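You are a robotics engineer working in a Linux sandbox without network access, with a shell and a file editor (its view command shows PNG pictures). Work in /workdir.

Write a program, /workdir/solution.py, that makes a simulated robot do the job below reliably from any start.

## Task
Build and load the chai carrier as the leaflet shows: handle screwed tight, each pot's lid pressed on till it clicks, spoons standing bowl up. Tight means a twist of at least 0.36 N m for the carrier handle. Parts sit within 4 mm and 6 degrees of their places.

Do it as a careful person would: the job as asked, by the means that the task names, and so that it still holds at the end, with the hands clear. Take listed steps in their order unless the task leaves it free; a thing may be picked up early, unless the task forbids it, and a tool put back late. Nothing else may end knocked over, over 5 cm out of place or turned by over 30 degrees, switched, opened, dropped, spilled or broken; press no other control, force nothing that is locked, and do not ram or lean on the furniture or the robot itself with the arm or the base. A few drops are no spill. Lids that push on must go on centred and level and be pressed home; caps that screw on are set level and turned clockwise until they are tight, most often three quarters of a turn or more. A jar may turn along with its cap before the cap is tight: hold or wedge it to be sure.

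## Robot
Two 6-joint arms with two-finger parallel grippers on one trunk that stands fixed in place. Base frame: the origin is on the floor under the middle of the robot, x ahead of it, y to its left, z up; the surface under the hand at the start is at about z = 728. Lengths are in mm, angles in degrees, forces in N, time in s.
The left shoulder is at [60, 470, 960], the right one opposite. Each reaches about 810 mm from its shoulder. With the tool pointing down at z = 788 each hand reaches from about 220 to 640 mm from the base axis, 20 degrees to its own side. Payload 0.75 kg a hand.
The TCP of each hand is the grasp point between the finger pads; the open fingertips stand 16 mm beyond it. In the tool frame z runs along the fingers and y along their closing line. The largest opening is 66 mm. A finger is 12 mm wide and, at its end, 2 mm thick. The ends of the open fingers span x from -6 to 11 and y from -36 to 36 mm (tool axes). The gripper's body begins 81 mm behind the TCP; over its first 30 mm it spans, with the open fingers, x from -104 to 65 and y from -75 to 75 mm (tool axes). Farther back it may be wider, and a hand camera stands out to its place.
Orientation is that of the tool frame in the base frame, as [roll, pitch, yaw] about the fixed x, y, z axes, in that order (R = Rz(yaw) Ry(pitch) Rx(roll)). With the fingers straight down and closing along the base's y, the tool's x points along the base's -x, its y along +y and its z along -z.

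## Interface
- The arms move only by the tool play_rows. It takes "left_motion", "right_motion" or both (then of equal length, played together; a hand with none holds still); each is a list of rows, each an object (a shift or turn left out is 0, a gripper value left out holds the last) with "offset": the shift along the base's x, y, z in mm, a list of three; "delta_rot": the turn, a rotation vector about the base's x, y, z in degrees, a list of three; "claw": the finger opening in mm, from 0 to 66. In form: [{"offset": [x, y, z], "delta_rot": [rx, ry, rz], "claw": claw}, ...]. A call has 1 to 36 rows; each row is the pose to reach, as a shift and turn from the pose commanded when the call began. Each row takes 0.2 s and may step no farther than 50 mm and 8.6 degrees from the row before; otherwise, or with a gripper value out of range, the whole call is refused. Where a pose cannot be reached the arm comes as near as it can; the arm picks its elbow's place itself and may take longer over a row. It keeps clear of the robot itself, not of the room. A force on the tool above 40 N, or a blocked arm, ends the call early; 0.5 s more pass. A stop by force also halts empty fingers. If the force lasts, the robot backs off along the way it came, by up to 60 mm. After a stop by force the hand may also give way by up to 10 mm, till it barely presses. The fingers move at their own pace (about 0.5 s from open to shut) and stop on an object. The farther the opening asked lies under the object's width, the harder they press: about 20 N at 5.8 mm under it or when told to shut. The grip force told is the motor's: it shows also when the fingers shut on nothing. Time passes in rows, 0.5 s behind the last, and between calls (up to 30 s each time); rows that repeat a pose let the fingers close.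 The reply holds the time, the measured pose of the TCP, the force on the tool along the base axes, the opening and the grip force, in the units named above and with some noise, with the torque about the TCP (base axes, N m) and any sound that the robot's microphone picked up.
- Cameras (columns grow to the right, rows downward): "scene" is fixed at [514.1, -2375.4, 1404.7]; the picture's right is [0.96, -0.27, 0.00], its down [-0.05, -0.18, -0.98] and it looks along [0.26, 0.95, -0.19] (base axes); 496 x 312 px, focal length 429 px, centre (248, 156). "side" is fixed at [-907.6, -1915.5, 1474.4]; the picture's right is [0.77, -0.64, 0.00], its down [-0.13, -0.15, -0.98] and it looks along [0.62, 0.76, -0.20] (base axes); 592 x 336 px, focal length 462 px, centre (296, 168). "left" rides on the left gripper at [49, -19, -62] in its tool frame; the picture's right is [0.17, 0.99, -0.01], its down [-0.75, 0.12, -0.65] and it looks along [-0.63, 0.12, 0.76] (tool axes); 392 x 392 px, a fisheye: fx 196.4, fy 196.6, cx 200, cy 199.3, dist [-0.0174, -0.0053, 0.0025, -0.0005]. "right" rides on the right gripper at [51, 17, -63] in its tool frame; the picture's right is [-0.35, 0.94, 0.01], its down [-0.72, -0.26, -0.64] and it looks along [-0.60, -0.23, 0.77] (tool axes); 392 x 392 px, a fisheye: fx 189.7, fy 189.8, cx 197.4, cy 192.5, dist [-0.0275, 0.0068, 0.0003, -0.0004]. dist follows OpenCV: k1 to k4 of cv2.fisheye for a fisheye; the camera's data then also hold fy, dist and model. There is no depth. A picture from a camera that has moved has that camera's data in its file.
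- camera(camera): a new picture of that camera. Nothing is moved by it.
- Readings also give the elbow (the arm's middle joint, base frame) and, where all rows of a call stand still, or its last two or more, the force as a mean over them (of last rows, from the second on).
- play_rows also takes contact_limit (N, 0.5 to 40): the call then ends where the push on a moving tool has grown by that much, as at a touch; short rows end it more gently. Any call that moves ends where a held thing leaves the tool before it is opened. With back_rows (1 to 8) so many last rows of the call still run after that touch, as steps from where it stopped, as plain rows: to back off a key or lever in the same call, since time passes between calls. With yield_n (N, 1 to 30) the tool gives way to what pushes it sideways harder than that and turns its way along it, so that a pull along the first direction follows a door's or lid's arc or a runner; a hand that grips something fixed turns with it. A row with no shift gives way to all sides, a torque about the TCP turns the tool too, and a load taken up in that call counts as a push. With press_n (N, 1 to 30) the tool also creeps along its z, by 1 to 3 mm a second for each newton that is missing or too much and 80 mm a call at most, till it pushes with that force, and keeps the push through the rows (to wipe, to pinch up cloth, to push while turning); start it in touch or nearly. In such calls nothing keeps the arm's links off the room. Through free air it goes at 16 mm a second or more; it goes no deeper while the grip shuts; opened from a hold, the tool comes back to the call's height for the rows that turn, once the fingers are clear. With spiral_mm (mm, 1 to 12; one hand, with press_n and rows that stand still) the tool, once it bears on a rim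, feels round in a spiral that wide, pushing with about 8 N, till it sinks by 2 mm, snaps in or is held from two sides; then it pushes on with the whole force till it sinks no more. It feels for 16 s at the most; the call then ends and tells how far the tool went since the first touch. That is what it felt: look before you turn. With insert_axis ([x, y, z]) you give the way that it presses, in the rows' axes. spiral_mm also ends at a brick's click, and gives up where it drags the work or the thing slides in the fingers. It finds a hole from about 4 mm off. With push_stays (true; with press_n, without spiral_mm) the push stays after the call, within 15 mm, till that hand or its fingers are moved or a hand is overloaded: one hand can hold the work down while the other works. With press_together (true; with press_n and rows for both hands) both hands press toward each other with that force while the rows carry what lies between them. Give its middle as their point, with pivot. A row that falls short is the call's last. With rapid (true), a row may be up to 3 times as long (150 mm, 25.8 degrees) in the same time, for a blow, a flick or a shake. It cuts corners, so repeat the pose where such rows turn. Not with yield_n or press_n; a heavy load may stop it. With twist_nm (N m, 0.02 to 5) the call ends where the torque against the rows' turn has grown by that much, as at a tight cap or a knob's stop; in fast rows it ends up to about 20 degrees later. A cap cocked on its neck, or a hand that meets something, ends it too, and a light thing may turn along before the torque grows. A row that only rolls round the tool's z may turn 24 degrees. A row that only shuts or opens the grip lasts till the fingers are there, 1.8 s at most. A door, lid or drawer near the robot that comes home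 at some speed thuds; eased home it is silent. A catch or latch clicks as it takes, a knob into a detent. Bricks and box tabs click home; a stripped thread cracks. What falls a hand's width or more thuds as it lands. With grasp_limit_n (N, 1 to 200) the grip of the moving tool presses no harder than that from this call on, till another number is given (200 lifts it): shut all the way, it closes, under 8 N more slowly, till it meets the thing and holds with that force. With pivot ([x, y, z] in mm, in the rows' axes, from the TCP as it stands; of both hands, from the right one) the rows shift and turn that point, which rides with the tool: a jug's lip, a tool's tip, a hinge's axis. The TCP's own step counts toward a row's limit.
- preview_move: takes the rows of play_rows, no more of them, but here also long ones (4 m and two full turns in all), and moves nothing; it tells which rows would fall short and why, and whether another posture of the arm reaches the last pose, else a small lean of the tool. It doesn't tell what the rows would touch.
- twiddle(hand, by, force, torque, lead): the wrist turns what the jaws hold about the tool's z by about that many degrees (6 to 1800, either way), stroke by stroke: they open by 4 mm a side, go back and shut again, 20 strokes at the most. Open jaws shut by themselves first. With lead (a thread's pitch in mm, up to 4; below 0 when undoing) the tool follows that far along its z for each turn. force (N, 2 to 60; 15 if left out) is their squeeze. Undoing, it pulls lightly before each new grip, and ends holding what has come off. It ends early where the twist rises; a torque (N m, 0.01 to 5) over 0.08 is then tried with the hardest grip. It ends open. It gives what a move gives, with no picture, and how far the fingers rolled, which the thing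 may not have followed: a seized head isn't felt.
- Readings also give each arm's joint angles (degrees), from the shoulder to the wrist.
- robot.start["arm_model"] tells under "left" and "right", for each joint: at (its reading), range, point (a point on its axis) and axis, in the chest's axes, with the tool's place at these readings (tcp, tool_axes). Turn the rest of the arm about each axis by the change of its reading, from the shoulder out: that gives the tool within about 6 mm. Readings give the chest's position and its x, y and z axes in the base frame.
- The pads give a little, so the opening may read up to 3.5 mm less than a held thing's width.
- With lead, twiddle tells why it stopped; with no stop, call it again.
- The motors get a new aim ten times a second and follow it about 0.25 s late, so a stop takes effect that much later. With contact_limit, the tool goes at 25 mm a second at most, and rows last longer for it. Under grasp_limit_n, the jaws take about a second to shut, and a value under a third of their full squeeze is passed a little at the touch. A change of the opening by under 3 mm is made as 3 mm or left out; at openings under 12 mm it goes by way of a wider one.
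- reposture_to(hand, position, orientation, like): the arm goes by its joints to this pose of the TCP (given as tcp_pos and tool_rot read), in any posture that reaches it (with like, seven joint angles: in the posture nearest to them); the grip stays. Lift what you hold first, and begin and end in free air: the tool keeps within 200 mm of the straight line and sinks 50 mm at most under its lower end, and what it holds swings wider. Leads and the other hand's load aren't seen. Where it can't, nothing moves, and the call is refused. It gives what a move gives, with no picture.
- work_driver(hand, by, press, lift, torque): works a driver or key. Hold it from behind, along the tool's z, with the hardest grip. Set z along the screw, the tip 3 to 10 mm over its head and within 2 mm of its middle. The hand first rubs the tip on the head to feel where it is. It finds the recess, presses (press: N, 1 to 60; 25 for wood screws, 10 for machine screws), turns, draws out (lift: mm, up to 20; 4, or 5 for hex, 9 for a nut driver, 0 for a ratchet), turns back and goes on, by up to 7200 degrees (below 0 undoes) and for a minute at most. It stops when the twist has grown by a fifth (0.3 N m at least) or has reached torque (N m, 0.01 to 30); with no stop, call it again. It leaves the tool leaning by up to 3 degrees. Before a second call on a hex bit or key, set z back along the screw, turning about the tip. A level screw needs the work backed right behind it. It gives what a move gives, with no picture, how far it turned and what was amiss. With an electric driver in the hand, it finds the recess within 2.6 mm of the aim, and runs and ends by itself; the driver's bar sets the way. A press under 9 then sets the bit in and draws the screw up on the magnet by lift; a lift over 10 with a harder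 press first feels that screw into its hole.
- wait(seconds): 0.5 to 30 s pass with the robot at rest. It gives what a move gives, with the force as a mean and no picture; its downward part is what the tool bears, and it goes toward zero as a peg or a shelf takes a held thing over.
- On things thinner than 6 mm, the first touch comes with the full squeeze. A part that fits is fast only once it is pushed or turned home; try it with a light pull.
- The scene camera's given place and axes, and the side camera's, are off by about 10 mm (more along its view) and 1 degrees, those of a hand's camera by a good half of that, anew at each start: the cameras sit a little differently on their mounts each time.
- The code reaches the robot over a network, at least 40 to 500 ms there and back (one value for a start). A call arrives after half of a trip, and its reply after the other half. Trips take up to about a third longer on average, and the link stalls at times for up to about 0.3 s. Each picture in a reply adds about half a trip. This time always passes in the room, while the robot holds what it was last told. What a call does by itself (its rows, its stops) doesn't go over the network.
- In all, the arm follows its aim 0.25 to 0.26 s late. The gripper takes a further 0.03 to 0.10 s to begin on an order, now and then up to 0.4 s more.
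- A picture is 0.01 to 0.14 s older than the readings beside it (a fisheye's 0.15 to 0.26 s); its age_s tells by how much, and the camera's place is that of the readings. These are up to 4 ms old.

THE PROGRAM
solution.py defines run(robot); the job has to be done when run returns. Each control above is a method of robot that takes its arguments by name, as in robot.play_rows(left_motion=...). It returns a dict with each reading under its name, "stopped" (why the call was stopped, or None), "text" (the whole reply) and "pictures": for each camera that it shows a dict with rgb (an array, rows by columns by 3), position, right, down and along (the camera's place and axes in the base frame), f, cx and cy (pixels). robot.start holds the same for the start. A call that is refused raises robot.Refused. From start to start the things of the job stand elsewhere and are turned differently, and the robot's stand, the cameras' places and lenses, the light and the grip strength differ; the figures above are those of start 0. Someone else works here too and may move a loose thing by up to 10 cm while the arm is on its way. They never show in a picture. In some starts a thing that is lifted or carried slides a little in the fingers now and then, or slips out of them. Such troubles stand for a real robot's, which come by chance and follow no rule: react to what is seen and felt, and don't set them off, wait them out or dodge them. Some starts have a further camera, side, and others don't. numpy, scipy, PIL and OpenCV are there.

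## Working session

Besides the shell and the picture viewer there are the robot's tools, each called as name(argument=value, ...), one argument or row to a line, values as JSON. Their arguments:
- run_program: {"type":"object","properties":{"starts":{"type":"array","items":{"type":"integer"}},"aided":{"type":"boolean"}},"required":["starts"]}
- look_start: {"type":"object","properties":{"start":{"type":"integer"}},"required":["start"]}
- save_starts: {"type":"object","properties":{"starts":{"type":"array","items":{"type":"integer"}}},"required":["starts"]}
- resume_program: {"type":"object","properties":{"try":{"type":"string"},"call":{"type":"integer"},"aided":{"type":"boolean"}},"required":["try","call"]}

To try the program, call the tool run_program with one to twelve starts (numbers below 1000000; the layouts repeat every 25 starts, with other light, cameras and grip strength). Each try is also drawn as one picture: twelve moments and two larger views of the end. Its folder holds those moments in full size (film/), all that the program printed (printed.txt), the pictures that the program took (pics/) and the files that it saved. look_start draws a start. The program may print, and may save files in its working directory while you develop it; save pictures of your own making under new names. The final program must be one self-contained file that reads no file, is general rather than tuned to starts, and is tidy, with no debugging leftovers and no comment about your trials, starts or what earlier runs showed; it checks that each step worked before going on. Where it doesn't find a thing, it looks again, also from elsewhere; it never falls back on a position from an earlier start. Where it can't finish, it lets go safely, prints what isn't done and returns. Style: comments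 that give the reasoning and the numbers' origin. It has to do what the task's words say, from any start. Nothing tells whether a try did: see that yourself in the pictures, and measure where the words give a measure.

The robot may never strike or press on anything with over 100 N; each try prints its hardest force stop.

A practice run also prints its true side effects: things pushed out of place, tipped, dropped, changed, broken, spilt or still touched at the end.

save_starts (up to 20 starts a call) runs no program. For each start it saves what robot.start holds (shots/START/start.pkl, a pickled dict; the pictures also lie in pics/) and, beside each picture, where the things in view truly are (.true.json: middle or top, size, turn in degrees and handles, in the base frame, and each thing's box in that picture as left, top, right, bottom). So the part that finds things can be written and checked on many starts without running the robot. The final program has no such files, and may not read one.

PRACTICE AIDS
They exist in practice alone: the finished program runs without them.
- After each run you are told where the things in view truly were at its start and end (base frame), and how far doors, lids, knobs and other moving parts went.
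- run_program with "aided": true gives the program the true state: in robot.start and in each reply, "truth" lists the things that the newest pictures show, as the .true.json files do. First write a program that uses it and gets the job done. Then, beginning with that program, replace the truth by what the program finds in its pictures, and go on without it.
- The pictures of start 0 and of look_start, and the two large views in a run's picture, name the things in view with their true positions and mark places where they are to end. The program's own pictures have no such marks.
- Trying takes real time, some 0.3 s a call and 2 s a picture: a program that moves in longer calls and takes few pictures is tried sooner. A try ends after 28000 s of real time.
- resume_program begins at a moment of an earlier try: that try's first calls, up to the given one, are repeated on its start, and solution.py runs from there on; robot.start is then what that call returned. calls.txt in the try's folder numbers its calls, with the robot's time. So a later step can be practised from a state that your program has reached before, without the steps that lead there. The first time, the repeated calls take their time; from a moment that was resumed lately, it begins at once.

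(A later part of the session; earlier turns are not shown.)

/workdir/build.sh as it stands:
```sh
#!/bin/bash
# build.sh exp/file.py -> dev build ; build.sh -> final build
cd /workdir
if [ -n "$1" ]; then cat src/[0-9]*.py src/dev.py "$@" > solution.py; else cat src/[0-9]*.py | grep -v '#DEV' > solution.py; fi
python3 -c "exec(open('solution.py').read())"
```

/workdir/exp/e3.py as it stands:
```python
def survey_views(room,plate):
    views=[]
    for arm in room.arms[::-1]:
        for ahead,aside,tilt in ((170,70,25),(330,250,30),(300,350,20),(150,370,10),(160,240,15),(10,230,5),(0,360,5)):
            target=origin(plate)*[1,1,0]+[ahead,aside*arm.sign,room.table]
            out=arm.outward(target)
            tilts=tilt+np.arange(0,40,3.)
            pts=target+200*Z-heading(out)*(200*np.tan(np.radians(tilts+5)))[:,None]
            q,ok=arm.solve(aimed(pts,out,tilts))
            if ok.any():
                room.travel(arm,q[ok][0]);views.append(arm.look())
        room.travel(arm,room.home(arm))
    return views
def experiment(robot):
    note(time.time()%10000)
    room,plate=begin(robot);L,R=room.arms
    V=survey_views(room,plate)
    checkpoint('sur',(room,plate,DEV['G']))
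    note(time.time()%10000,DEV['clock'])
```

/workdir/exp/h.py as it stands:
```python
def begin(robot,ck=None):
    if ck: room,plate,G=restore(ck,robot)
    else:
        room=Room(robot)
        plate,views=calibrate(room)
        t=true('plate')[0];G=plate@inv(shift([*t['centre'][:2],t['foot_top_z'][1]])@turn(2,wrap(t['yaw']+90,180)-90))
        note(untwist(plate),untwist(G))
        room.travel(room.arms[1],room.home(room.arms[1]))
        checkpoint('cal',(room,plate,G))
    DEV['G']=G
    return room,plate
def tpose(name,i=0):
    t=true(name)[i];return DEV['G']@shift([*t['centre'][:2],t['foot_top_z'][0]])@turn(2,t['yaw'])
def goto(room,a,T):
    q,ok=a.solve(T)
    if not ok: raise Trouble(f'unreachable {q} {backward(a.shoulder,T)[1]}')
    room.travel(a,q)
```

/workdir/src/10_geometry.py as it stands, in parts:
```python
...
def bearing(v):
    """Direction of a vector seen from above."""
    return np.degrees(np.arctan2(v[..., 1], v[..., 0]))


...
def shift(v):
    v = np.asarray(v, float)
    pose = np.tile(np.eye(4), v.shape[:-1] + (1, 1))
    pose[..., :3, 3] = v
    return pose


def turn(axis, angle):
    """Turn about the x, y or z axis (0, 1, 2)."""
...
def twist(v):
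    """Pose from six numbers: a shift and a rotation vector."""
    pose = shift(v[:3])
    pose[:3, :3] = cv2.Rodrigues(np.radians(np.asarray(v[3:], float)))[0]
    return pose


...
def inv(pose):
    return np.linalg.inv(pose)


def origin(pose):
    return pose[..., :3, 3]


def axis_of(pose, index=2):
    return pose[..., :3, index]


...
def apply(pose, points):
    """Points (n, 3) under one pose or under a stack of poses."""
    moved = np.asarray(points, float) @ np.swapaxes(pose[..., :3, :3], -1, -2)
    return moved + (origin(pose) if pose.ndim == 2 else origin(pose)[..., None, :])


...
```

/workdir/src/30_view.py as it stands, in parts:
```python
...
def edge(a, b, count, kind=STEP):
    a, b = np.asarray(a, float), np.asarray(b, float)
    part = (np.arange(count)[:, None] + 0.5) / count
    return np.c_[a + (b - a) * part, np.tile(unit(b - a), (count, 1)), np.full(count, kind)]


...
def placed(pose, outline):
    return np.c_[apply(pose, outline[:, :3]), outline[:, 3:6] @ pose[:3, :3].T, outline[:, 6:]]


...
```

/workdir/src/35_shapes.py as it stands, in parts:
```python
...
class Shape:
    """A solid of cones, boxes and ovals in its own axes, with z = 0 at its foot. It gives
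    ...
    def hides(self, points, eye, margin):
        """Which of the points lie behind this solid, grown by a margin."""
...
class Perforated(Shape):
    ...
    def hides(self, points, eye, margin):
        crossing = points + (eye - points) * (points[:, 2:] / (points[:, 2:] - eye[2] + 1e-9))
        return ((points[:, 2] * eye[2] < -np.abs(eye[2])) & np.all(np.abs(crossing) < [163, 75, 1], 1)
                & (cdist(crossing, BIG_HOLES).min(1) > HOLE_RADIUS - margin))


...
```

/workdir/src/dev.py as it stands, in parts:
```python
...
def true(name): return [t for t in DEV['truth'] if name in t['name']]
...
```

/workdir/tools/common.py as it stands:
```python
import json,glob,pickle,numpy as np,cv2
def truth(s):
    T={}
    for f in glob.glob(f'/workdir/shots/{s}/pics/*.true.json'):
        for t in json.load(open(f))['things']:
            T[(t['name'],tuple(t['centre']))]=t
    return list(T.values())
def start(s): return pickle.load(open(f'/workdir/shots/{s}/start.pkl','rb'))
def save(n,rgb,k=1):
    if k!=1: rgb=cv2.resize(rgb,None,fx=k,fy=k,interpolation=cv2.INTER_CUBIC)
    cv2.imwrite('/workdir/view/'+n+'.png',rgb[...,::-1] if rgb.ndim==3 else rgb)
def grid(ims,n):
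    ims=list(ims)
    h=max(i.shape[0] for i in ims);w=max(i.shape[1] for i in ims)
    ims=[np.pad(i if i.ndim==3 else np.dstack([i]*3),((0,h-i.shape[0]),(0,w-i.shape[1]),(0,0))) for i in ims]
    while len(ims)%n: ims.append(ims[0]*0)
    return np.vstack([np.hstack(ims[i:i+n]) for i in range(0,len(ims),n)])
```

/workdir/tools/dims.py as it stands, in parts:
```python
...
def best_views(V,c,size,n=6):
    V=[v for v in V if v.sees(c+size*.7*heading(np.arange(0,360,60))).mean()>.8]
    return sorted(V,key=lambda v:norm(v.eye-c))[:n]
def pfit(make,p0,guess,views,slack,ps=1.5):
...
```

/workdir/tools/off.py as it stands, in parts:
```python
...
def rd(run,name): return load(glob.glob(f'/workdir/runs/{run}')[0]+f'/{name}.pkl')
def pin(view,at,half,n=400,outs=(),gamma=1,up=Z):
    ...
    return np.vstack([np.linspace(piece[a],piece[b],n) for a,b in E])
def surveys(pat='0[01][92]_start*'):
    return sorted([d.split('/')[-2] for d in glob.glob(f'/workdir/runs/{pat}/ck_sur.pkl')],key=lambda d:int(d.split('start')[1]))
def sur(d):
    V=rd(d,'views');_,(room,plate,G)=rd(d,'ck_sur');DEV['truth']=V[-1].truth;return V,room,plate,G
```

View /workdir/view/a.png

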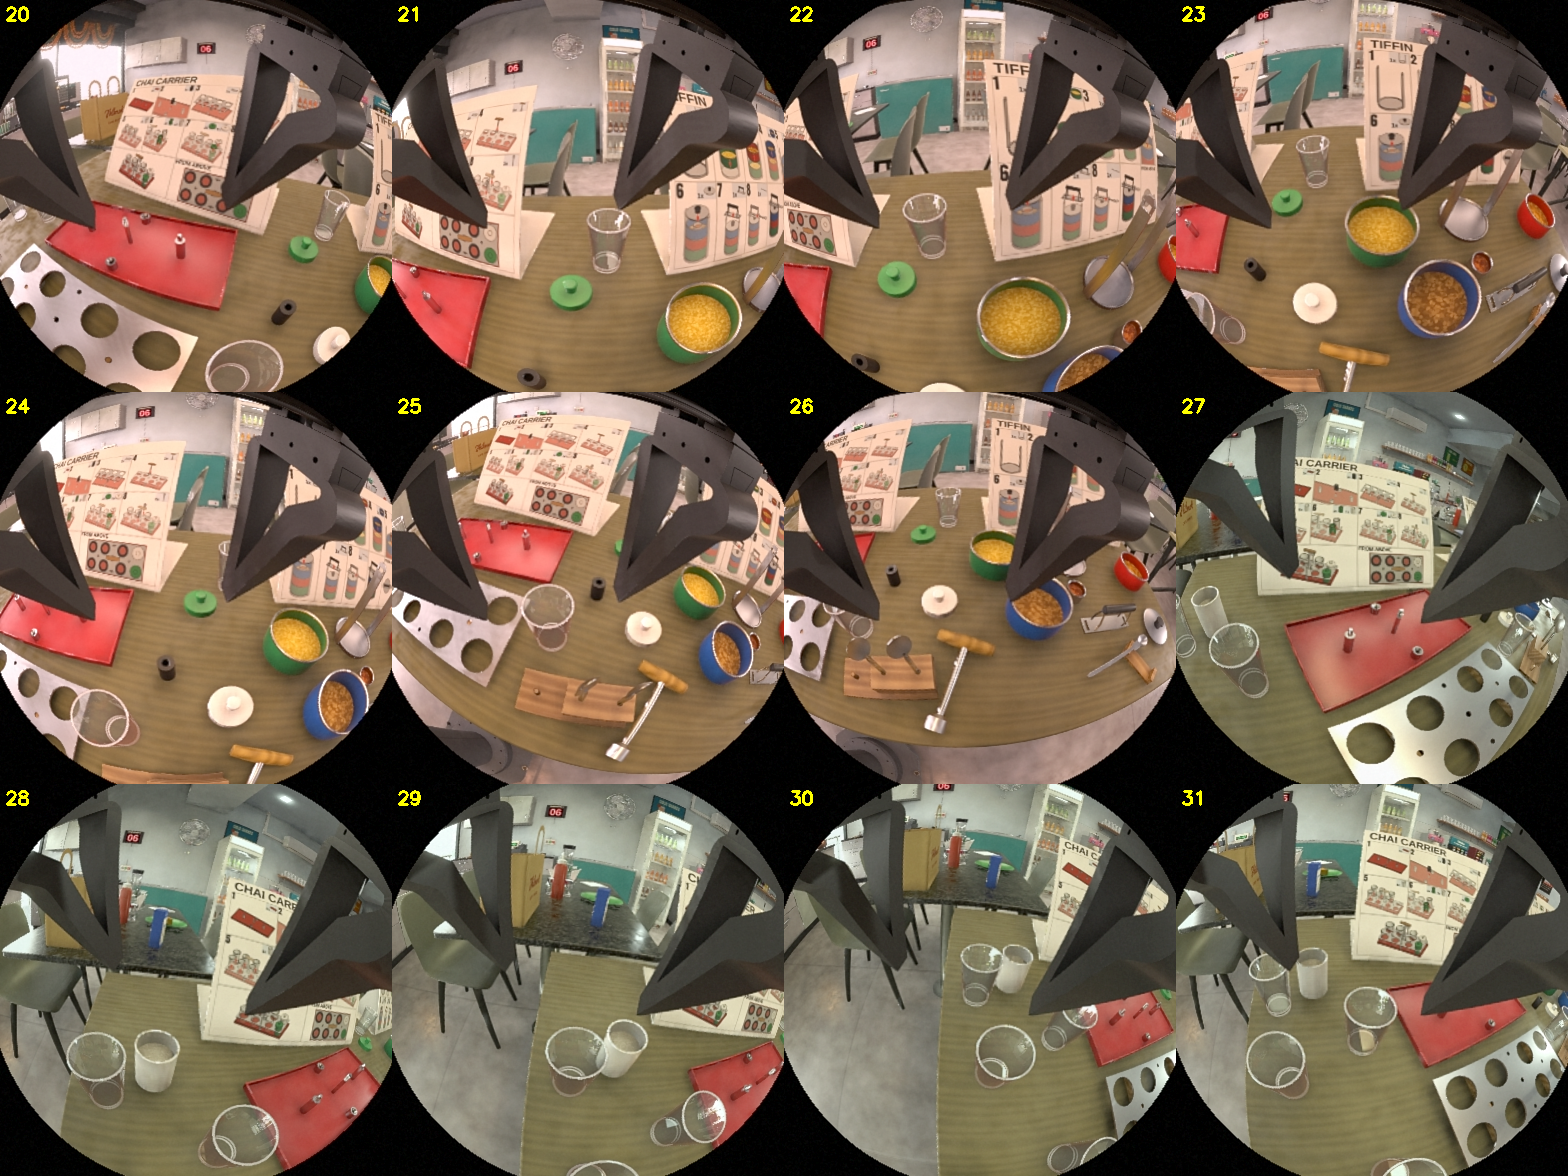

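```bash
cd /workdir && ./build.sh exp/h.py exp/e3.py
```

```text
(no output)
```

run_program(
  starts=[14,15,16,17,18,19,20,21,22,24],
  aided=true,
)

```text
start 14: the program ran to its end; ended at 121 s after 76 calls; force stops 0; side effects: none; picture: runs/013_start14/film.png
truly, at the start (base frame, mm): carrier base middle [567.0, 1.0, 749.0], turned -63.0 degrees; spacer sleeve middle [645.0, -403.0, 738.0], turned 68.0 degrees; ring plate middle [375.0, -47.0, 739.0], turned -70.0 degrees; cutting glass middle [521.0, -382.0, 764.0], turned -159.0 degrees; cutting glass middle [294.0, 250.0, 764.0], turned -129.0 degrees; cutting glass middle [623.0, 258.0, 764.0], turned 19.0 degrees; cutting glass middle [546.0, -271.0, 764.0], turned -155.0 degrees; cutting glass middle [500.0, 265.0, 764.0], turned 49.0 degrees; cutting glass middle [301.0, 169.0, 764.0], turned -8.0 degrees; white sugar pot middle [372.0, 244.0, 756.0], turned -65.0 degrees; green fennel pot middle [556.0, 341.0, 756.0], turned 108.0 degrees; stirring spoon middle [399.0, -323.0, 787.0], turned -92.0 degrees; stirring spoon middle [407.0, -367.0, 787.0], turned 164.0 degrees; carrier handle middle [396.0, -466.0, 733.0], turned -114.0 degrees; white pot lid middle [716.0, -340.0, 735.0], turned 99.0 degrees; green pot lid middle [670.0, -231.0, 735.0], turned -135.0 degrees
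truly, at the end (base frame, mm): carrier base middle [567.0, 1.0, 749.0], turned -63.0 degrees; spacer sleeve middle [645.0, -403.0, 738.0], turned 68.0 degrees; ring plate middle [375.0, -47.0, 739.0], turned -70.0 degrees; cutting glass middle [521.0, -382.0, 764.0], turned -159.0 degrees; cutting glass middle [294.0, 250.0, 764.0], turned -129.0 degrees; cutting glass middle [623.0, 258.0, 764.0], turned 19.0 degrees; cutting glass middle [546.0, -271.0, 764.0], turned -155.0 degrees; cutting glass middle [500.0, 265.0, 764.0], turned 49.0 degrees; cutting glass middle [301.0, 169.0, 764.0], turned -8.0 degrees; white sugar pot middle [372.0, 244.0, 756.0], turned -65.0 degrees; green fennel pot middle [556.0, 341.0, 756.0], turned 108.0 degrees; stirring spoon middle [399.0, -323.0, 787.0], turned -92.0 degrees; stirring spoon middle [407.0, -367.0, 787.0], turned 164.0 degrees; carrier handle middle [396.0, -466.0, 733.0], turned -114.0 degrees; white pot lid middle [716.0, -340.0, 735.0], turned 99.0 degrees; green pot lid middle [670.0, -231.0, 735.0], turned -135.0 degrees

start 15: the program ran to its end; ended at 159 s after 77 calls; force stops 0; side effects: none; picture: runs/013_start15/film.png
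truly, at the start (base frame, mm): carrier base middle [512.0, 19.0, 748.0], turned -81.0 degrees; spacer sleeve middle [263.0, -284.0, 737.0], turned -174.0 degrees; ring plate middle [339.0, -1.0, 738.0], turned -81.0 degrees; cutting glass middle [496.0, -198.0, 763.0], turned -111.0 degrees; cutting glass middle [287.0, 370.0, 763.0], turned 64.0 degrees; cutting glass middle [402.0, 221.0, 763.0], turned -10.0 degrees; cutting glass middle [413.0, 342.0, 763.0], turned 129.0 degrees; cutting glass middle [472.0, 285.0, 763.0], turned -13.0 degrees; cutting glass middle [596.0, -193.0, 763.0], turned 42.0 degrees; white sugar pot middle [281.0, 220.0, 755.0], turned 19.0 degrees; green fennel pot middle [610.0, 386.0, 755.0], turned -117.0 degrees; stirring spoon middle [344.0, -273.0, 786.0], turned -108.0 degrees; stirring spoon middle [354.0, -316.0, 786.0], turned -97.0 degrees; carrier handle middle [427.0, -346.0, 732.0], turned 134.0 degrees; white pot lid middle [588.0, -306.0, 734.0], turned -150.0 degrees; green pot lid middle [685.0, -253.0, 734.0], turned 26.0 degrees
truly, at the end (base frame, mm): carrier base middle [512.0, 19.0, 748.0], turned -81.0 degrees; spacer sleeve middle [263.0, -284.0, 737.0], turned -174.0 degrees; ring plate middle [339.0, -1.0, 738.0], turned -81.0 degrees; cutting glass middle [496.0, -198.0, 763.0], turned -111.0 degrees; cutting glass middle [287.0, 370.0, 763.0], turned 64.0 degrees; cutting glass middle [402.0, 221.0, 763.0], turned -10.0 degrees; cutting glass middle [413.0, 342.0, 763.0], turned 129.0 degrees; cutting glass middle [472.0, 285.0, 763.0], turned -13.0 degrees; cutting glass middle [596.0, -193.0, 763.0], turned 42.0 degrees; white sugar pot middle [281.0, 220.0, 755.0], turned 19.0 degrees; green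 fennel pot middle [610.0, 386.0, 755.0], turned -117.0 degrees; stirring spoon middle [344.0, -273.0, 786.0], turned -108.0 degrees; stirring spoon middle [354.0, -316.0, 786.0], turned -97.0 degrees; carrier handle middle [427.0, -346.0, 732.0], turned 134.0 degrees; white pot lid middle [588.0, -306.0, 734.0], turned -150.0 degrees; green pot lid middle [685.0, -253.0, 734.0], turned 26.0 degrees

start 16: the program ran to its end; ended at 126 s after 76 calls; force stops 0; side effects: none; picture: runs/013_start16/film.png
truly, at the start (base frame, mm): carrier base middle [544.0, 133.0, 750.0], turned -86.0 degrees; spacer sleeve middle [568.0, -253.0, 739.0], turned 34.0 degrees; ring plate middle [330.0, 95.0, 739.0], turned 94.0 degrees; cutting glass middle [504.0, -177.0, 764.0], turned -75.0 degrees; cutting glass middle [388.0, 333.0, 764.0], turned 11.0 degrees; cutting glass middle [383.0, 441.0, 764.0], turned 88.0 degrees; cutting glass middle [274.0, 360.0, 764.0], turned -62.0 degrees; cutting glass middle [624.0, 402.0, 764.0], turned -37.0 degrees; cutting glass middle [589.0, -105.0, 764.0], turned 14.0 degrees; white sugar pot middle [505.0, 340.0, 757.0], turned -94.0 degrees; green fennel pot middle [494.0, 448.0, 757.0], turned 167.0 degrees; stirring spoon middle [354.0, -178.0, 788.0], turned -77.0 degrees; stirring spoon middle [367.0, -220.0, 788.0], turned -14.0 degrees; carrier handle middle [386.0, -283.0, 734.0], turned -67.0 degrees; white pot lid middle [429.0, -152.0, 735.0], turned -137.0 degrees; green pot lid middle [674.0, -218.0, 735.0], turned 66.0 degrees
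truly, at the end (base frame, mm): carrier base middle [544.0, 133.0, 750.0], turned -86.0 degrees; spacer sleeve middle [568.0, -253.0, 739.0], turned 34.0 degrees; ring plate middle [330.0, 95.0, 739.0], turned 94.0 degrees; cutting glass middle [504.0, -177.0, 764.0], turned -75.0 degrees; cutting glass middle [388.0, 333.0, 764.0], turned 11.0 degrees; cutting glass middle [383.0, 441.0, 764.0], turned 88.0 degrees; cutting glass middle [274.0, 360.0, 764.0], turned -62.0 degrees; cutting glass middle [624.0, 402.0, 764.0], turned -37.0 degrees; cutting glass middle [589.0, -105.0, 764.0], turned 14.0 degrees; white sugar pot middle [505.0, 340.0, 757.0], turned -94.0 degrees; green fennel pot middle [494.0, 448.0, 757.0], turned 167.0 degrees; stirring spoon middle [354.0, -178.0, 788.0], turned -77.0 degrees; stirring spoon middle [367.0, -220.0, 788.0], turned -14.0 degrees; carrier handle middle [386.0, -283.0, 734.0], turned -67.0 degrees; white pot lid middle [429.0, -152.0, 735.0], turned -137.0 degrees; green pot lid middle [674.0, -218.0, 735.0], turned 66.0 degrees

start 17: the program ran to its end; ended at 144 s after 77 calls; force stops 0; side effects: none; picture: runs/013_start17/film.png
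truly, at the start (base frame, mm): carrier base middle [556.0, 44.0, 761.0], turned -93.0 degrees; spacer sleeve middle [368.0, -404.0, 750.0], turned 89.0 degrees; ring plate middle [372.0, 23.0, 750.0], turned -88.0 degrees; cutting glass middle [493.0, -358.0, 776.0], turned -33.0 degrees; cutting glass middle [336.0, 348.0, 776.0], turned -64.0 degrees; cutting glass middle [438.0, 237.0, 776.0], turned 177.0 degrees; cutting glass middle [461.0, 359.0, 776.0], turned -6.0 degrees; cutting glass middle [609.0, 266.0, 776.0], turned 24.0 degrees; cutting glass middle [353.0, 247.0, 776.0], turned -168.0 degrees; white sugar pot middle [599.0, 355.0, 768.0], turned -66.0 degrees; green fennel pot middle [611.0, -354.0, 768.0], turned 70.0 degrees; stirring spoon middle [363.0, -253.0, 799.0], turned -164.0 degrees; stirring spoon middle [360.0, -292.0, 799.0], turned -6.0 degrees; carrier handle middle [589.0, -228.0, 745.0], turned 31.0 degrees; white pot lid middle [456.0, -234.0, 746.0], turned 99.0 degrees; green pot lid middle [683.0, -306.0, 746.0], turned -102.0 degrees
truly, at the end (base frame, mm): carrier base middle [556.0, 44.0, 761.0], turned -93.0 degrees; spacer sleeve middle [368.0, -404.0, 750.0], turned 89.0 degrees; ring plate middle [372.0, 23.0, 750.0], turned -88.0 degrees; cutting glass middle [493.0, -358.0, 776.0], turned -33.0 degrees; cutting glass middle [336.0, 348.0, 776.0], turned -64.0 degrees; cutting glass middle [438.0, 237.0, 776.0], turned 177.0 degrees; cutting glass middle [461.0, 359.0, 776.0], turned -6.0 degrees; cutting glass middle [609.0, 266.0, 776.0], turned 24.0 degrees; cutting glass middle [353.0, 247.0, 776.0], turned -168.0 degrees; white sugar pot middle [599.0, 355.0, 768.0], turned -66.0 degrees; green fennel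 pot middle [611.0, -354.0, 768.0], turned 70.0 degrees; stirring spoon middle [363.0, -253.0, 799.0], turned -164.0 degrees; stirring spoon middle [360.0, -292.0, 799.0], turned -6.0 degrees; carrier handle middle [589.0, -228.0, 745.0], turned 31.0 degrees; white pot lid middle [456.0, -234.0, 746.0], turned 99.0 degrees; green pot lid middle [683.0, -306.0, 746.0], turned -102.0 degrees

start 18: the program ran to its end; ended at 120 s after 76 calls; force stops 0; side effects: none; picture: runs/013_start18/film.png
truly, at the start (base frame, mm): carrier base middle [598.0, -67.0, 753.0], turned -85.0 degrees; spacer sleeve middle [429.0, -512.0, 742.0], turned 144.0 degrees; ring plate middle [391.0, -104.0, 743.0], turned 96.0 degrees; cutting glass middle [670.0, 249.0, 768.0], turned -4.0 degrees; cutting glass middle [429.0, 244.0, 768.0], turned -95.0 degrees; cutting glass middle [557.0, 146.0, 768.0], turned 48.0 degrees; cutting glass middle [661.0, -456.0, 768.0], turned 131.0 degrees; cutting glass middle [312.0, 204.0, 768.0], turned -30.0 degrees; cutting glass middle [659.0, -296.0, 768.0], turned 23.0 degrees; white sugar pot middle [312.0, 106.0, 760.0], turned -172.0 degrees; green fennel pot middle [474.0, 173.0, 760.0], turned 157.0 degrees; stirring spoon middle [421.0, -395.0, 791.0], turned -73.0 degrees; stirring spoon middle [433.0, -435.0, 791.0], turned 23.0 degrees; carrier handle middle [561.0, -308.0, 737.0], turned -118.0 degrees; white pot lid middle [583.0, -477.0, 739.0], turned -50.0 degrees; green pot lid middle [734.0, -343.0, 739.0], turned -6.0 degrees
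truly, at the end (base frame, mm): carrier base middle [598.0, -67.0, 753.0], turned -85.0 degrees; spacer sleeve middle [429.0, -512.0, 742.0], turned 144.0 degrees; ring plate middle [391.0, -104.0, 743.0], turned 96.0 degrees; cutting glass middle [670.0, 249.0, 768.0], turned -4.0 degrees; cutting glass middle [429.0, 244.0, 768.0], turned -95.0 degrees; cutting glass middle [557.0, 146.0, 768.0], turned 48.0 degrees; cutting glass middle [661.0, -456.0, 768.0], turned 131.0 degrees; cutting glass middle [312.0, 204.0, 768.0], turned -30.0 degrees; cutting glass middle [659.0, -296.0, 768.0], turned 23.0 degrees; white sugar pot middle [312.0, 106.0, 760.0], turned -172.0 degrees; green fennel pot middle [474.0, 173.0, 760.0], turned 157.0 degrees; stirring spoon middle [421.0, -395.0, 791.0], turned -73.0 degrees; stirring spoon middle [433.0, -435.0, 791.0], turned 23.0 degrees; carrier handle middle [561.0, -308.0, 737.0], turned -118.0 degrees; white pot lid middle [583.0, -477.0, 739.0], turned -50.0 degrees; green pot lid middle [734.0, -343.0, 739.0], turned -6.0 degrees

start 19: the program ran to its end; ended at 126 s after 76 calls; force stops 0; side effects: none; picture: runs/013_start19/film.png
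truly, at the start (base frame, mm): carrier base middle [569.0, 105.0, 754.0], turned -95.0 degrees; spacer sleeve middle [420.0, -238.0, 743.0], turned 127.0 degrees; ring plate middle [369.0, 122.0, 744.0], turned -93.0 degrees; cutting glass middle [731.0, 310.0, 769.0], turned -52.0 degrees; cutting glass middle [434.0, 418.0, 769.0], turned -110.0 degrees; cutting glass middle [537.0, 321.0, 769.0], turned -83.0 degrees; cutting glass middle [516.0, 400.0, 769.0], turned -165.0 degrees; cutting glass middle [362.0, 349.0, 769.0], turned -117.0 degrees; cutting glass middle [358.0, -162.0, 769.0], turned -16.0 degrees; white sugar pot middle [612.0, -135.0, 761.0], turned -22.0 degrees; green fennel pot middle [642.0, 364.0, 761.0], turned 102.0 degrees; stirring spoon middle [276.0, -191.0, 792.0], turned 179.0 degrees; stirring spoon middle [270.0, -232.0, 792.0], turned -61.0 degrees; carrier handle middle [542.0, -268.0, 740.0], turned 152.0 degrees; white pot lid middle [609.0, -257.0, 740.0], turned -19.0 degrees; green pot lid middle [433.0, -118.0, 740.0], turned 8.0 degrees
truly, at the end (base frame, mm): carrier base middle [569.0, 105.0, 754.0], turned -95.0 degrees; spacer sleeve middle [420.0, -238.0, 743.0], turned 127.0 degrees; ring plate middle [369.0, 122.0, 744.0], turned -93.0 degrees; cutting glass middle [731.0, 310.0, 769.0], turned -52.0 degrees; cutting glass middle [434.0, 418.0, 769.0], turned -110.0 degrees; cutting glass middle [537.0, 321.0, 769.0], turned -83.0 degrees; cutting glass middle [516.0, 400.0, 769.0], turned -165.0 degrees; cutting glass middle [362.0, 349.0, 769.0], turned -117.0 degrees; cutting glass middle [358.0, -162.0, 769.0], turned -16.0 degrees; white sugar pot middle [612.0, -135.0, 761.0], turned -22.0 degrees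; green fennel pot middle [642.0, 364.0, 761.0], turned 102.0 degrees; stirring spoon middle [276.0, -191.0, 792.0], turned 179.0 degrees; stirring spoon middle [270.0, -232.0, 792.0], turned -61.0 degrees; carrier handle middle [542.0, -268.0, 740.0], turned 152.0 degrees; white pot lid middle [609.0, -257.0, 740.0], turned -19.0 degrees; green pot lid middle [433.0, -118.0, 740.0], turned 8.0 degrees

start 20: the program ran to its end; ended at 142 s after 77 calls; force stops 0; side effects: none; picture: runs/013_start20/film.png
truly, at the start (base frame, mm): carrier base middle [592.0, -99.0, 746.0], turned -91.0 degrees; spacer sleeve middle [677.0, -355.0, 735.0], turned -56.0 degrees; ring plate middle [405.0, -137.0, 735.0], turned -94.0 degrees; cutting glass middle [380.0, 138.0, 760.0], turned -8.0 degrees; cutting glass middle [395.0, 245.0, 760.0], turned -136.0 degrees; cutting glass middle [580.0, -492.0, 760.0], turned -1.0 degrees; cutting glass middle [522.0, 261.0, 760.0], turned 24.0 degrees; cutting glass middle [614.0, -379.0, 760.0], turned -39.0 degrees; cutting glass middle [594.0, 113.0, 760.0], turned 138.0 degrees; white sugar pot middle [677.0, 223.0, 753.0], turned 165.0 degrees; green fennel pot middle [455.0, 122.0, 753.0], turned -161.0 degrees; stirring spoon middle [423.0, -414.0, 784.0], turned -131.0 degrees; stirring spoon middle [423.0, -460.0, 784.0], turned -169.0 degrees; carrier handle middle [383.0, -388.0, 733.0], turned -39.0 degrees; white pot lid middle [663.0, -450.0, 731.0], turned -120.0 degrees; green pot lid middle [531.0, -378.0, 731.0], turned -82.0 degrees
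truly, at the end (base frame, mm): carrier base middle [592.0, -99.0, 746.0], turned -91.0 degrees; spacer sleeve middle [677.0, -355.0, 735.0], turned -56.0 degrees; ring plate middle [405.0, -137.0, 735.0], turned -94.0 degrees; cutting glass middle [380.0, 138.0, 760.0], turned -8.0 degrees; cutting glass middle [395.0, 245.0, 760.0], turned -136.0 degrees; cutting glass middle [580.0, -492.0, 760.0], turned -1.0 degrees; cutting glass middle [522.0, 261.0, 760.0], turned 24.0 degrees; cutting glass middle [614.0, -379.0, 760.0], turned -39.0 degrees; cutting glass middle [594.0, 113.0, 760.0], turned 138.0 degrees; white sugar pot middle [677.0, 223.0, 753.0], turned 165.0 degrees; green fennel pot middle [455.0, 122.0, 753.0], turned -161.0 degrees; stirring spoon middle [423.0, -414.0, 784.0], turned -131.0 degrees; stirring spoon middle [423.0, -460.0, 784.0], turned -169.0 degrees; carrier handle middle [383.0, -388.0, 733.0], turned -39.0 degrees; white pot lid middle [663.0, -450.0, 731.0], turned -120.0 degrees; green pot lid middle [531.0, -378.0, 731.0], turned -82.0 degrees

start 21: the program ran to its end; ended at 124 s after 77 calls; force stops 0; side effects: none; picture: runs/013_start21/film.png
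truly, at the start (base frame, mm): carrier base middle [588.0, -49.0, 744.0], turned -100.0 degrees; spacer sleeve middle [285.0, -442.0, 733.0], turned 95.0 degrees; ring plate middle [395.0, -22.0, 734.0], turned 64.0 degrees; cutting glass middle [421.0, 232.0, 759.0], turned 120.0 degrees; cutting glass middle [348.0, 328.0, 759.0], turned -55.0 degrees; cutting glass middle [615.0, 165.0, 759.0], turned 84.0 degrees; cutting glass middle [490.0, 312.0, 759.0], turned -165.0 degrees; cutting glass middle [773.0, 147.0, 759.0], turned -82.0 degrees; cutting glass middle [723.0, 265.0, 759.0], turned -8.0 degrees; white sugar pot middle [509.0, -276.0, 751.0], turned -17.0 degrees; green fennel pot middle [432.0, -308.0, 751.0], turned 58.0 degrees; stirring spoon middle [308.0, -285.0, 782.0], turned -97.0 degrees; stirring spoon middle [301.0, -327.0, 782.0], turned 22.0 degrees; carrier handle middle [431.0, -380.0, 728.0], turned 87.0 degrees; white pot lid middle [608.0, -308.0, 730.0], turned -35.0 degrees; green pot lid middle [647.0, -422.0, 730.0], turned 5.0 degrees
truly, at the end (base frame, mm): carrier base middle [588.0, -49.0, 744.0], turned -100.0 degrees; spacer sleeve middle [285.0, -442.0, 733.0], turned 95.0 degrees; ring plate middle [395.0, -22.0, 734.0], turned 64.0 degrees; cutting glass middle [421.0, 232.0, 759.0], turned 120.0 degrees; cutting glass middle [348.0, 328.0, 759.0], turned -55.0 degrees; cutting glass middle [615.0, 165.0, 759.0], turned 84.0 degrees; cutting glass middle [490.0, 312.0, 759.0], turned -165.0 degrees; cutting glass middle [773.0, 147.0, 759.0], turned -82.0 degrees; cutting glass middle [723.0, 265.0, 759.0], turned -8.0 degrees; white sugar pot middle [509.0, -276.0, 751.0], turned -17.0 degrees; green fennel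 pot middle [432.0, -308.0, 751.0], turned 58.0 degrees; stirring spoon middle [308.0, -285.0, 782.0], turned -97.0 degrees; stirring spoon middle [301.0, -327.0, 782.0], turned 22.0 degrees; carrier handle middle [431.0, -380.0, 728.0], turned 87.0 degrees; white pot lid middle [608.0, -308.0, 730.0], turned -35.0 degrees; green pot lid middle [647.0, -422.0, 730.0], turned 5.0 degrees

start 22: the program ran to its end; ended at 119 s after 76 calls; force stops 0; side effects: none; picture: runs/013_start22/film.png
truly, at the start (base frame, mm): carrier base middle [602.0, -69.0, 745.0], turned -89.0 degrees; spacer sleeve middle [490.0, -466.0, 734.0], turned -130.0 degrees; ring plate middle [424.0, -87.0, 735.0], turned 94.0 degrees; cutting glass middle [325.0, 151.0, 760.0], turned -71.0 degrees; cutting glass middle [341.0, 234.0, 760.0], turned -171.0 degrees; cutting glass middle [444.0, 156.0, 760.0], turned -25.0 degrees; cutting glass middle [565.0, 202.0, 760.0], turned -177.0 degrees; cutting glass middle [660.0, 198.0, 760.0], turned 29.0 degrees; cutting glass middle [557.0, -308.0, 760.0], turned -107.0 degrees; white sugar pot middle [454.0, 247.0, 752.0], turned -79.0 degrees; green fennel pot middle [400.0, -501.0, 752.0], turned 117.0 degrees; stirring spoon middle [312.0, -398.0, 783.0], turned -27.0 degrees; stirring spoon middle [309.0, -444.0, 783.0], turned -139.0 degrees; carrier handle middle [429.0, -382.0, 729.0], turned -25.0 degrees; white pot lid middle [708.0, -402.0, 731.0], turned 7.0 degrees; green pot lid middle [604.0, -436.0, 731.0], turned -89.0 degrees
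truly, at the end (base frame, mm): carrier base middle [602.0, -69.0, 745.0], turned -89.0 degrees; spacer sleeve middle [490.0, -466.0, 734.0], turned -130.0 degrees; ring plate middle [424.0, -87.0, 735.0], turned 94.0 degrees; cutting glass middle [325.0, 151.0, 760.0], turned -71.0 degrees; cutting glass middle [341.0, 234.0, 760.0], turned -171.0 degrees; cutting glass middle [444.0, 156.0, 760.0], turned -25.0 degrees; cutting glass middle [565.0, 202.0, 760.0], turned -177.0 degrees; cutting glass middle [660.0, 198.0, 760.0], turned 29.0 degrees; cutting glass middle [557.0, -308.0, 760.0], turned -107.0 degrees; white sugar pot middle [454.0, 247.0, 752.0], turned -79.0 degrees; green fennel pot middle [400.0, -501.0, 752.0], turned 117.0 degrees; stirring spoon middle [312.0, -398.0, 783.0], turned -27.0 degrees; stirring spoon middle [309.0, -444.0, 783.0], turned -139.0 degrees; carrier handle middle [429.0, -382.0, 729.0], turned -25.0 degrees; white pot lid middle [708.0, -402.0, 731.0], turned 7.0 degrees; green pot lid middle [604.0, -436.0, 731.0], turned -89.0 degrees

start 24: the program ran to its end; ended at 132 s after 76 calls; force stops 0; side effects: none; picture: runs/013_start24/film.png
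truly, at the start (base frame, mm): carrier base middle [574.0, -21.0, 751.0], turned -92.0 degrees; spacer sleeve middle [368.0, -437.0, 740.0], turned -60.0 degrees; ring plate middle [375.0, -39.0, 740.0], turned 92.0 degrees; cutting glass middle [437.0, 275.0, 765.0], turned 31.0 degrees; cutting glass middle [320.0, 275.0, 765.0], turned -136.0 degrees; cutting glass middle [500.0, 235.0, 765.0], turned -31.0 degrees; cutting glass middle [735.0, -321.0, 765.0], turned -69.0 degrees; cutting glass middle [583.0, 204.0, 765.0], turned 15.0 degrees; cutting glass middle [583.0, 301.0, 765.0], turned -116.0 degrees; white sugar pot middle [550.0, -282.0, 758.0], turned 134.0 degrees; green fennel pot middle [362.0, 179.0, 758.0], turned 73.0 degrees; stirring spoon middle [355.0, -311.0, 789.0], turned -53.0 degrees; stirring spoon middle [365.0, -356.0, 789.0], turned -152.0 degrees; carrier handle middle [427.0, -274.0, 738.0], turned 80.0 degrees; white pot lid middle [539.0, -360.0, 736.0], turned 7.0 degrees; green pot lid middle [646.0, -364.0, 736.0], turned -20.0 degrees
truly, at the end (base frame, mm): carrier base middle [574.0, -21.0, 751.0], turned -92.0 degrees; spacer sleeve middle [368.0, -437.0, 740.0], turned -60.0 degrees; ring plate middle [375.0, -39.0, 740.0], turned 92.0 degrees; cutting glass middle [437.0, 275.0, 765.0], turned 31.0 degrees; cutting glass middle [320.0, 275.0, 765.0], turned -136.0 degrees; cutting glass middle [500.0, 235.0, 765.0], turned -31.0 degrees; cutting glass middle [735.0, -321.0, 765.0], turned -69.0 degrees; cutting glass middle [583.0, 204.0, 765.0], turned 15.0 degrees; cutting glass middle [583.0, 301.0, 765.0], turned -116.0 degrees; white sugar pot middle [550.0, -282.0, 758.0], turned 134.0 degrees; green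 fennel pot middle [362.0, 179.0, 758.0], turned 73.0 degrees; stirring spoon middle [355.0, -311.0, 789.0], turned -53.0 degrees; stirring spoon middle [365.0, -356.0, 789.0], turned -152.0 degrees; carrier handle middle [427.0, -274.0, 738.0], turned 80.0 degrees; white pot lid middle [539.0, -360.0, 736.0], turned 7.0 degrees; green pot lid middle [646.0, -364.0, 736.0], turned -20.0 degrees
```

```bash
cd /workdir/tools && sed -i "s/def surveys(pat='0\[01\]\[92\]_start\*')/def surveys(pat='0[01][923]_start*')/" off.py && grep -h "misfit" ../runs/013*/printed.txt | cut -c1-150 && cat > t5.py <<'E'
from dims import *
ims=[]
for d in ['013_start17','013_start19','012_start3']:
    V,room,plate,G=sur(d)
    sp=[apply(G,t['centre']) for t in true('spoon')];c=np.mean(sp,0)+[0,15,-15]
    for v in best_views(V,c,60,3): ims.append(pin(v,c,85,390,gamma=.8))
    c=apply(G,true('handle')[0]['centre'])
    for v in best_views(V,c,70,1): ims.append(pin(v,c,85,390,gamma=.8))
save('a',grid(ims,4))
E
python3 t5.py
```

```text
[45/20] calibration misfit [6.3 4.  4.9 1.7 2.7 6.6 4.7 4.3 3.  5.8 2.5 2.7 6.  2.  2.7 2.9 7.2 1.9 2.5 4.8]
[46/20] calibration misfit [1.3 1.4 2.3 2.3 1.1 1.3 1.4 1.3 1.5 2.4 1.3 1.3 1.6 1.3 0.9 1.4 1.7 2.3 1.  2.4]
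[45/20] calibration misfit [1.1 1.6 3.  1.5 2.9 1.4 1.3 0.9 2.8 1.7 1.9 1.6 1.8 3.5 2.5 1.7 1.8 2.3 2.1 2.2]
[46/20] calibration misfit [1.7 2.2 2.4 1.6 0.9 0.4 1.5 1.6 1.7 2.4 3.  2.2 2.3 2.6 1.8 1.9 2.9 3.5 1.2 3.3]
[45/20] calibration misfit [2.3 1.6 2.9 1.8 2.4 2.8 2.  2.6 1.3 2.6 2.1 2.9 3.  1.4 3.3 3.3 4.3 2.7 2.2 5. ]
[45/20] calibration misfit [0.6 0.9 3.1 2.  1.9 1.4 1.3 0.7 1.6 3.4 2.2 1.6 3.1 1.6 2.1 1.8 1.2 1.6 2.3 2.3]
[46/20] calibration misfit [1.8 2.2 2.6 1.5 1.6 1.2 1.8 1.8 3.9 2.  3.5 1.7 3.1 3.4 2.7 1.7 4.2 2.9 2.3 3. ]
[46/20] calibration misfit [4.  1.5 3.3 2.9 4.1 2.5 1.9 1.5 3.1 4.9 3.  1.4 2.  0.8 2.  1.2 2.4 2.1 2.5 2.6]
[45/20] calibration misfit [1.8 2.8 2.2 1.8 2.3 4.3 8.8 3.  1.5 1.7 5.4 3.1 2.3 3.  3.7 2.7 7.5 4.8 1.8 6.8]
[45/20] calibration misfit [2.3 2.  1.8 1.7 2.1 0.7 3.  1.9 2.4 1.4 1.8 1.8 1.4 3.6 1.2 1.1 2.5 2.7 1.4 2.4]
```

View /workdir/view/a.png

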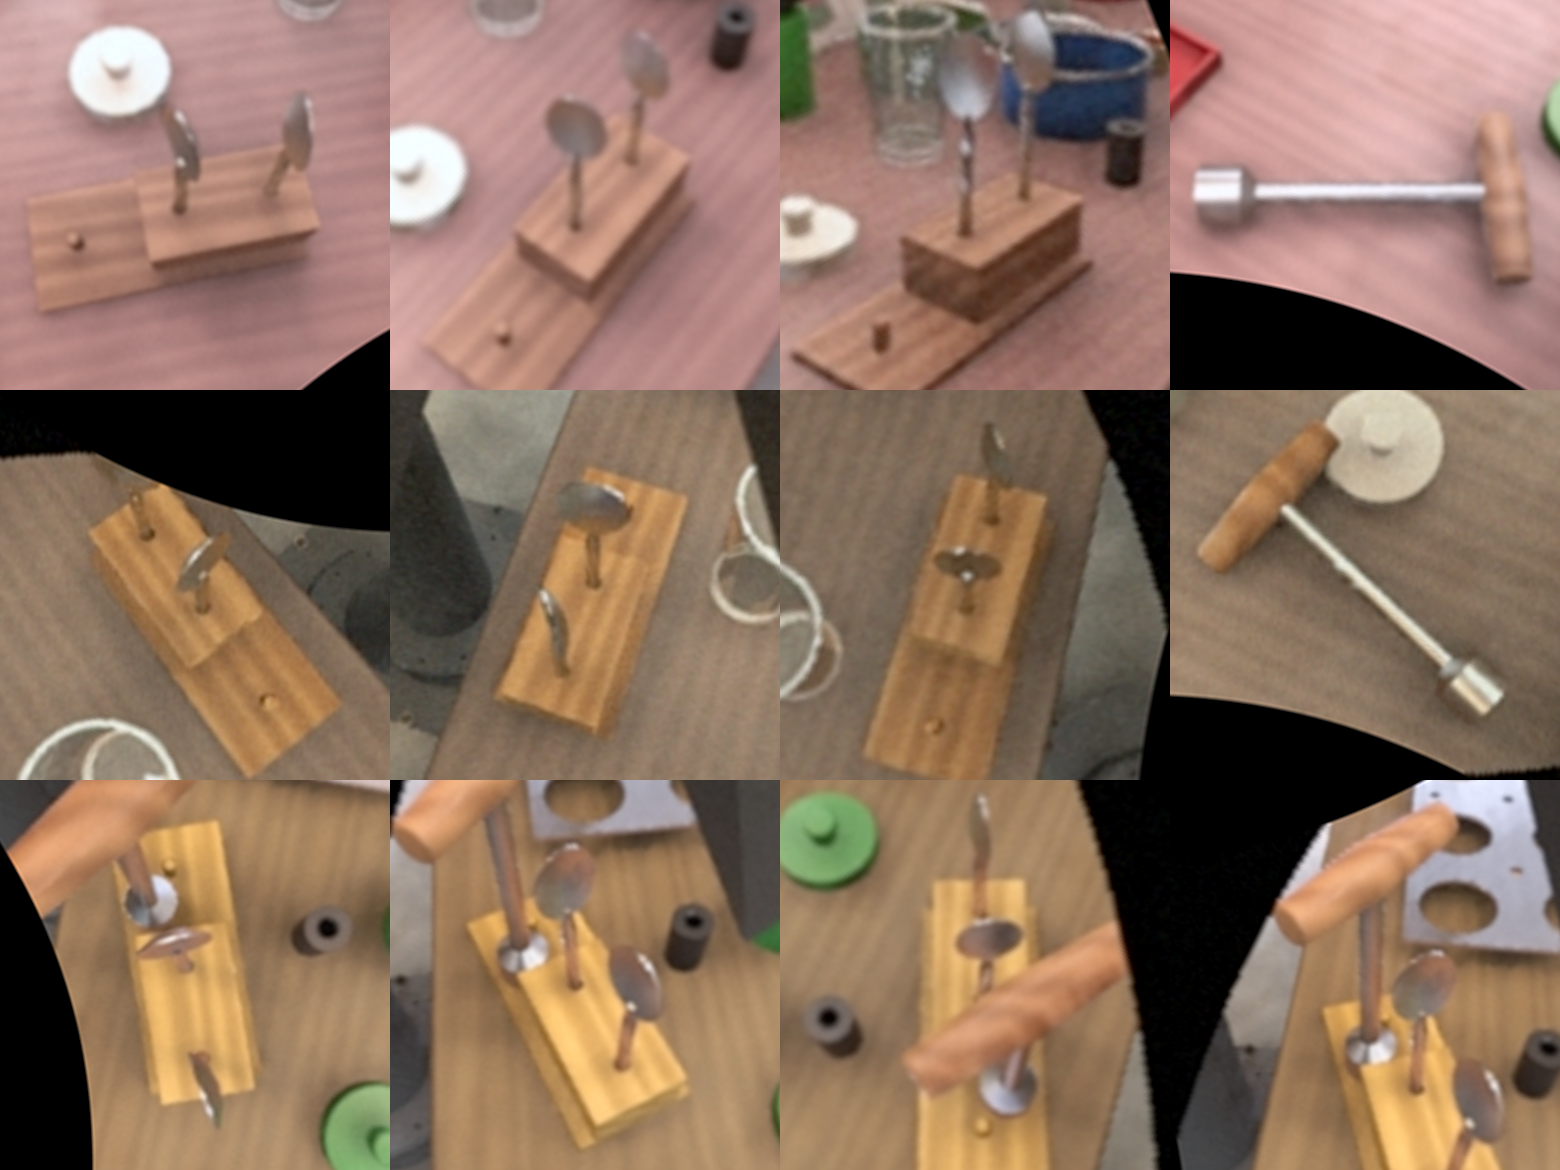

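```bash
cd /workdir/tools && cat > t6.py <<'E'
from dims import *
def rect(x0,x1,hy,z): return placed(shift([(x0+x1)/2,0,0]),np.vstack([edge([-(x1-x0)/2,s*hy,z],[(x1-x0)/2,s*hy,z],20) for s in (1,-1)]+[edge([s*(x1-x0)/2,-hy,z],[s*(x1-x0)/2,hy,z],10) for s in (1,-1)]))
def bm(p,e,vis):
    o=np.vstack([rect(-p[0],p[0],p[1],p[2]),rect(p[3],p[4],p[5],p[6])]);return o,(~Shape(boxes=[((-p[0],p[0]),(-p[1],p[1]),(0,p[2]))]).hides(o[:,:3],e,-1) if vis else None)
R=[];ims=[]
for d in surveys():
    V,room,plate,G=sur(d)
    sp=np.array([apply(G,t['centre']) for t in true('spoon')]);c=sp.mean(0)*[1,1,0]+room.table*Z
    T=shift(c)@turn(2,bearing(sp[1]-sp[0]));vs=best_views(V,c+20*Z,70)
    p0=[40,18,38,-92,44,25,4]
    x=pfit(bm,p0,T,vs,[4,4,0,0,0,6],3);x2=pfit(bm,x[6:],T@twist(x[:6]),vs,[4,4,0,0,0,6],2);T=T@twist(x[:6])@twist(x2[:6])
    R.append(np.r_[x2[6:],apply(inv(T),sp).ravel(),bearing(axis_of(T,0)),(origin(T)-origin(plate))[:2]])
R=np.array(R);print(np.median(R,0));print(np.percentile(R,[0,25,75,100],axis=0))
print([ (int(d.split('start')[1]),(t:=[t for t in rd(d,'views')[-1].truth if 'handle' in t['name']][0])['tilt'],t['yaw']) for d in surveys()])
E
python3 t6.py
```

```text
[  40.23   21.96   34.85  -99.4    41.47   26.66    4.45  -22.39   -0.3    66.     21.69   -0.75   66.    -81.88  -15.82 -298.76]
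[[  38.98   16.71   33.43 -100.4    39.18   22.21   -0.33  -23.93   -4.11   66.     18.5    -3.85   66.   -111.59 -113.14 -365.23]
 [  40.12   21.34   34.53  -99.99   41.05   24.99    3.84  -22.69   -1.71   66.     20.14   -1.59   66.    -91.72  -39.14 -305.24]
 [  40.31   22.19   35.37  -92.93   43.65   29.15    5.63  -21.66    0.09   66.     22.61    0.13   66.    -74.3    14.87 -293.98]
 [  40.63   22.37   38.02  -88.22   45.27   29.87    8.3   -18.79    0.76   67.     24.33    1.63   67.    -52.34   54.15 -276.18]]
[(0, 91, 180.0), (1, 91, 73.0), (2, 94, -57.0), (3, 0, -129.0), (4, 91, 3.0), (5, 91, -56.0), (6, 91, 11.0), (7, 94, -12.0), (8, 90, -39.0), (9, 91, -116.0), (10, 91, 136.0), (11, 91, 138.0), (12, 91, 121.0), (13, 89, 159.0), (14, 91, -114.0), (15, 91, 134.0), (16, 91, -67.0), (17, 91, 31.0), (18, 91, -118.0), (19, 89, 152.0), (20, 94, -39.0), (21, 91, 87.0), (22, 91, -25.0), (23, 84, 144.0), (24, 94, 80.0)]
```

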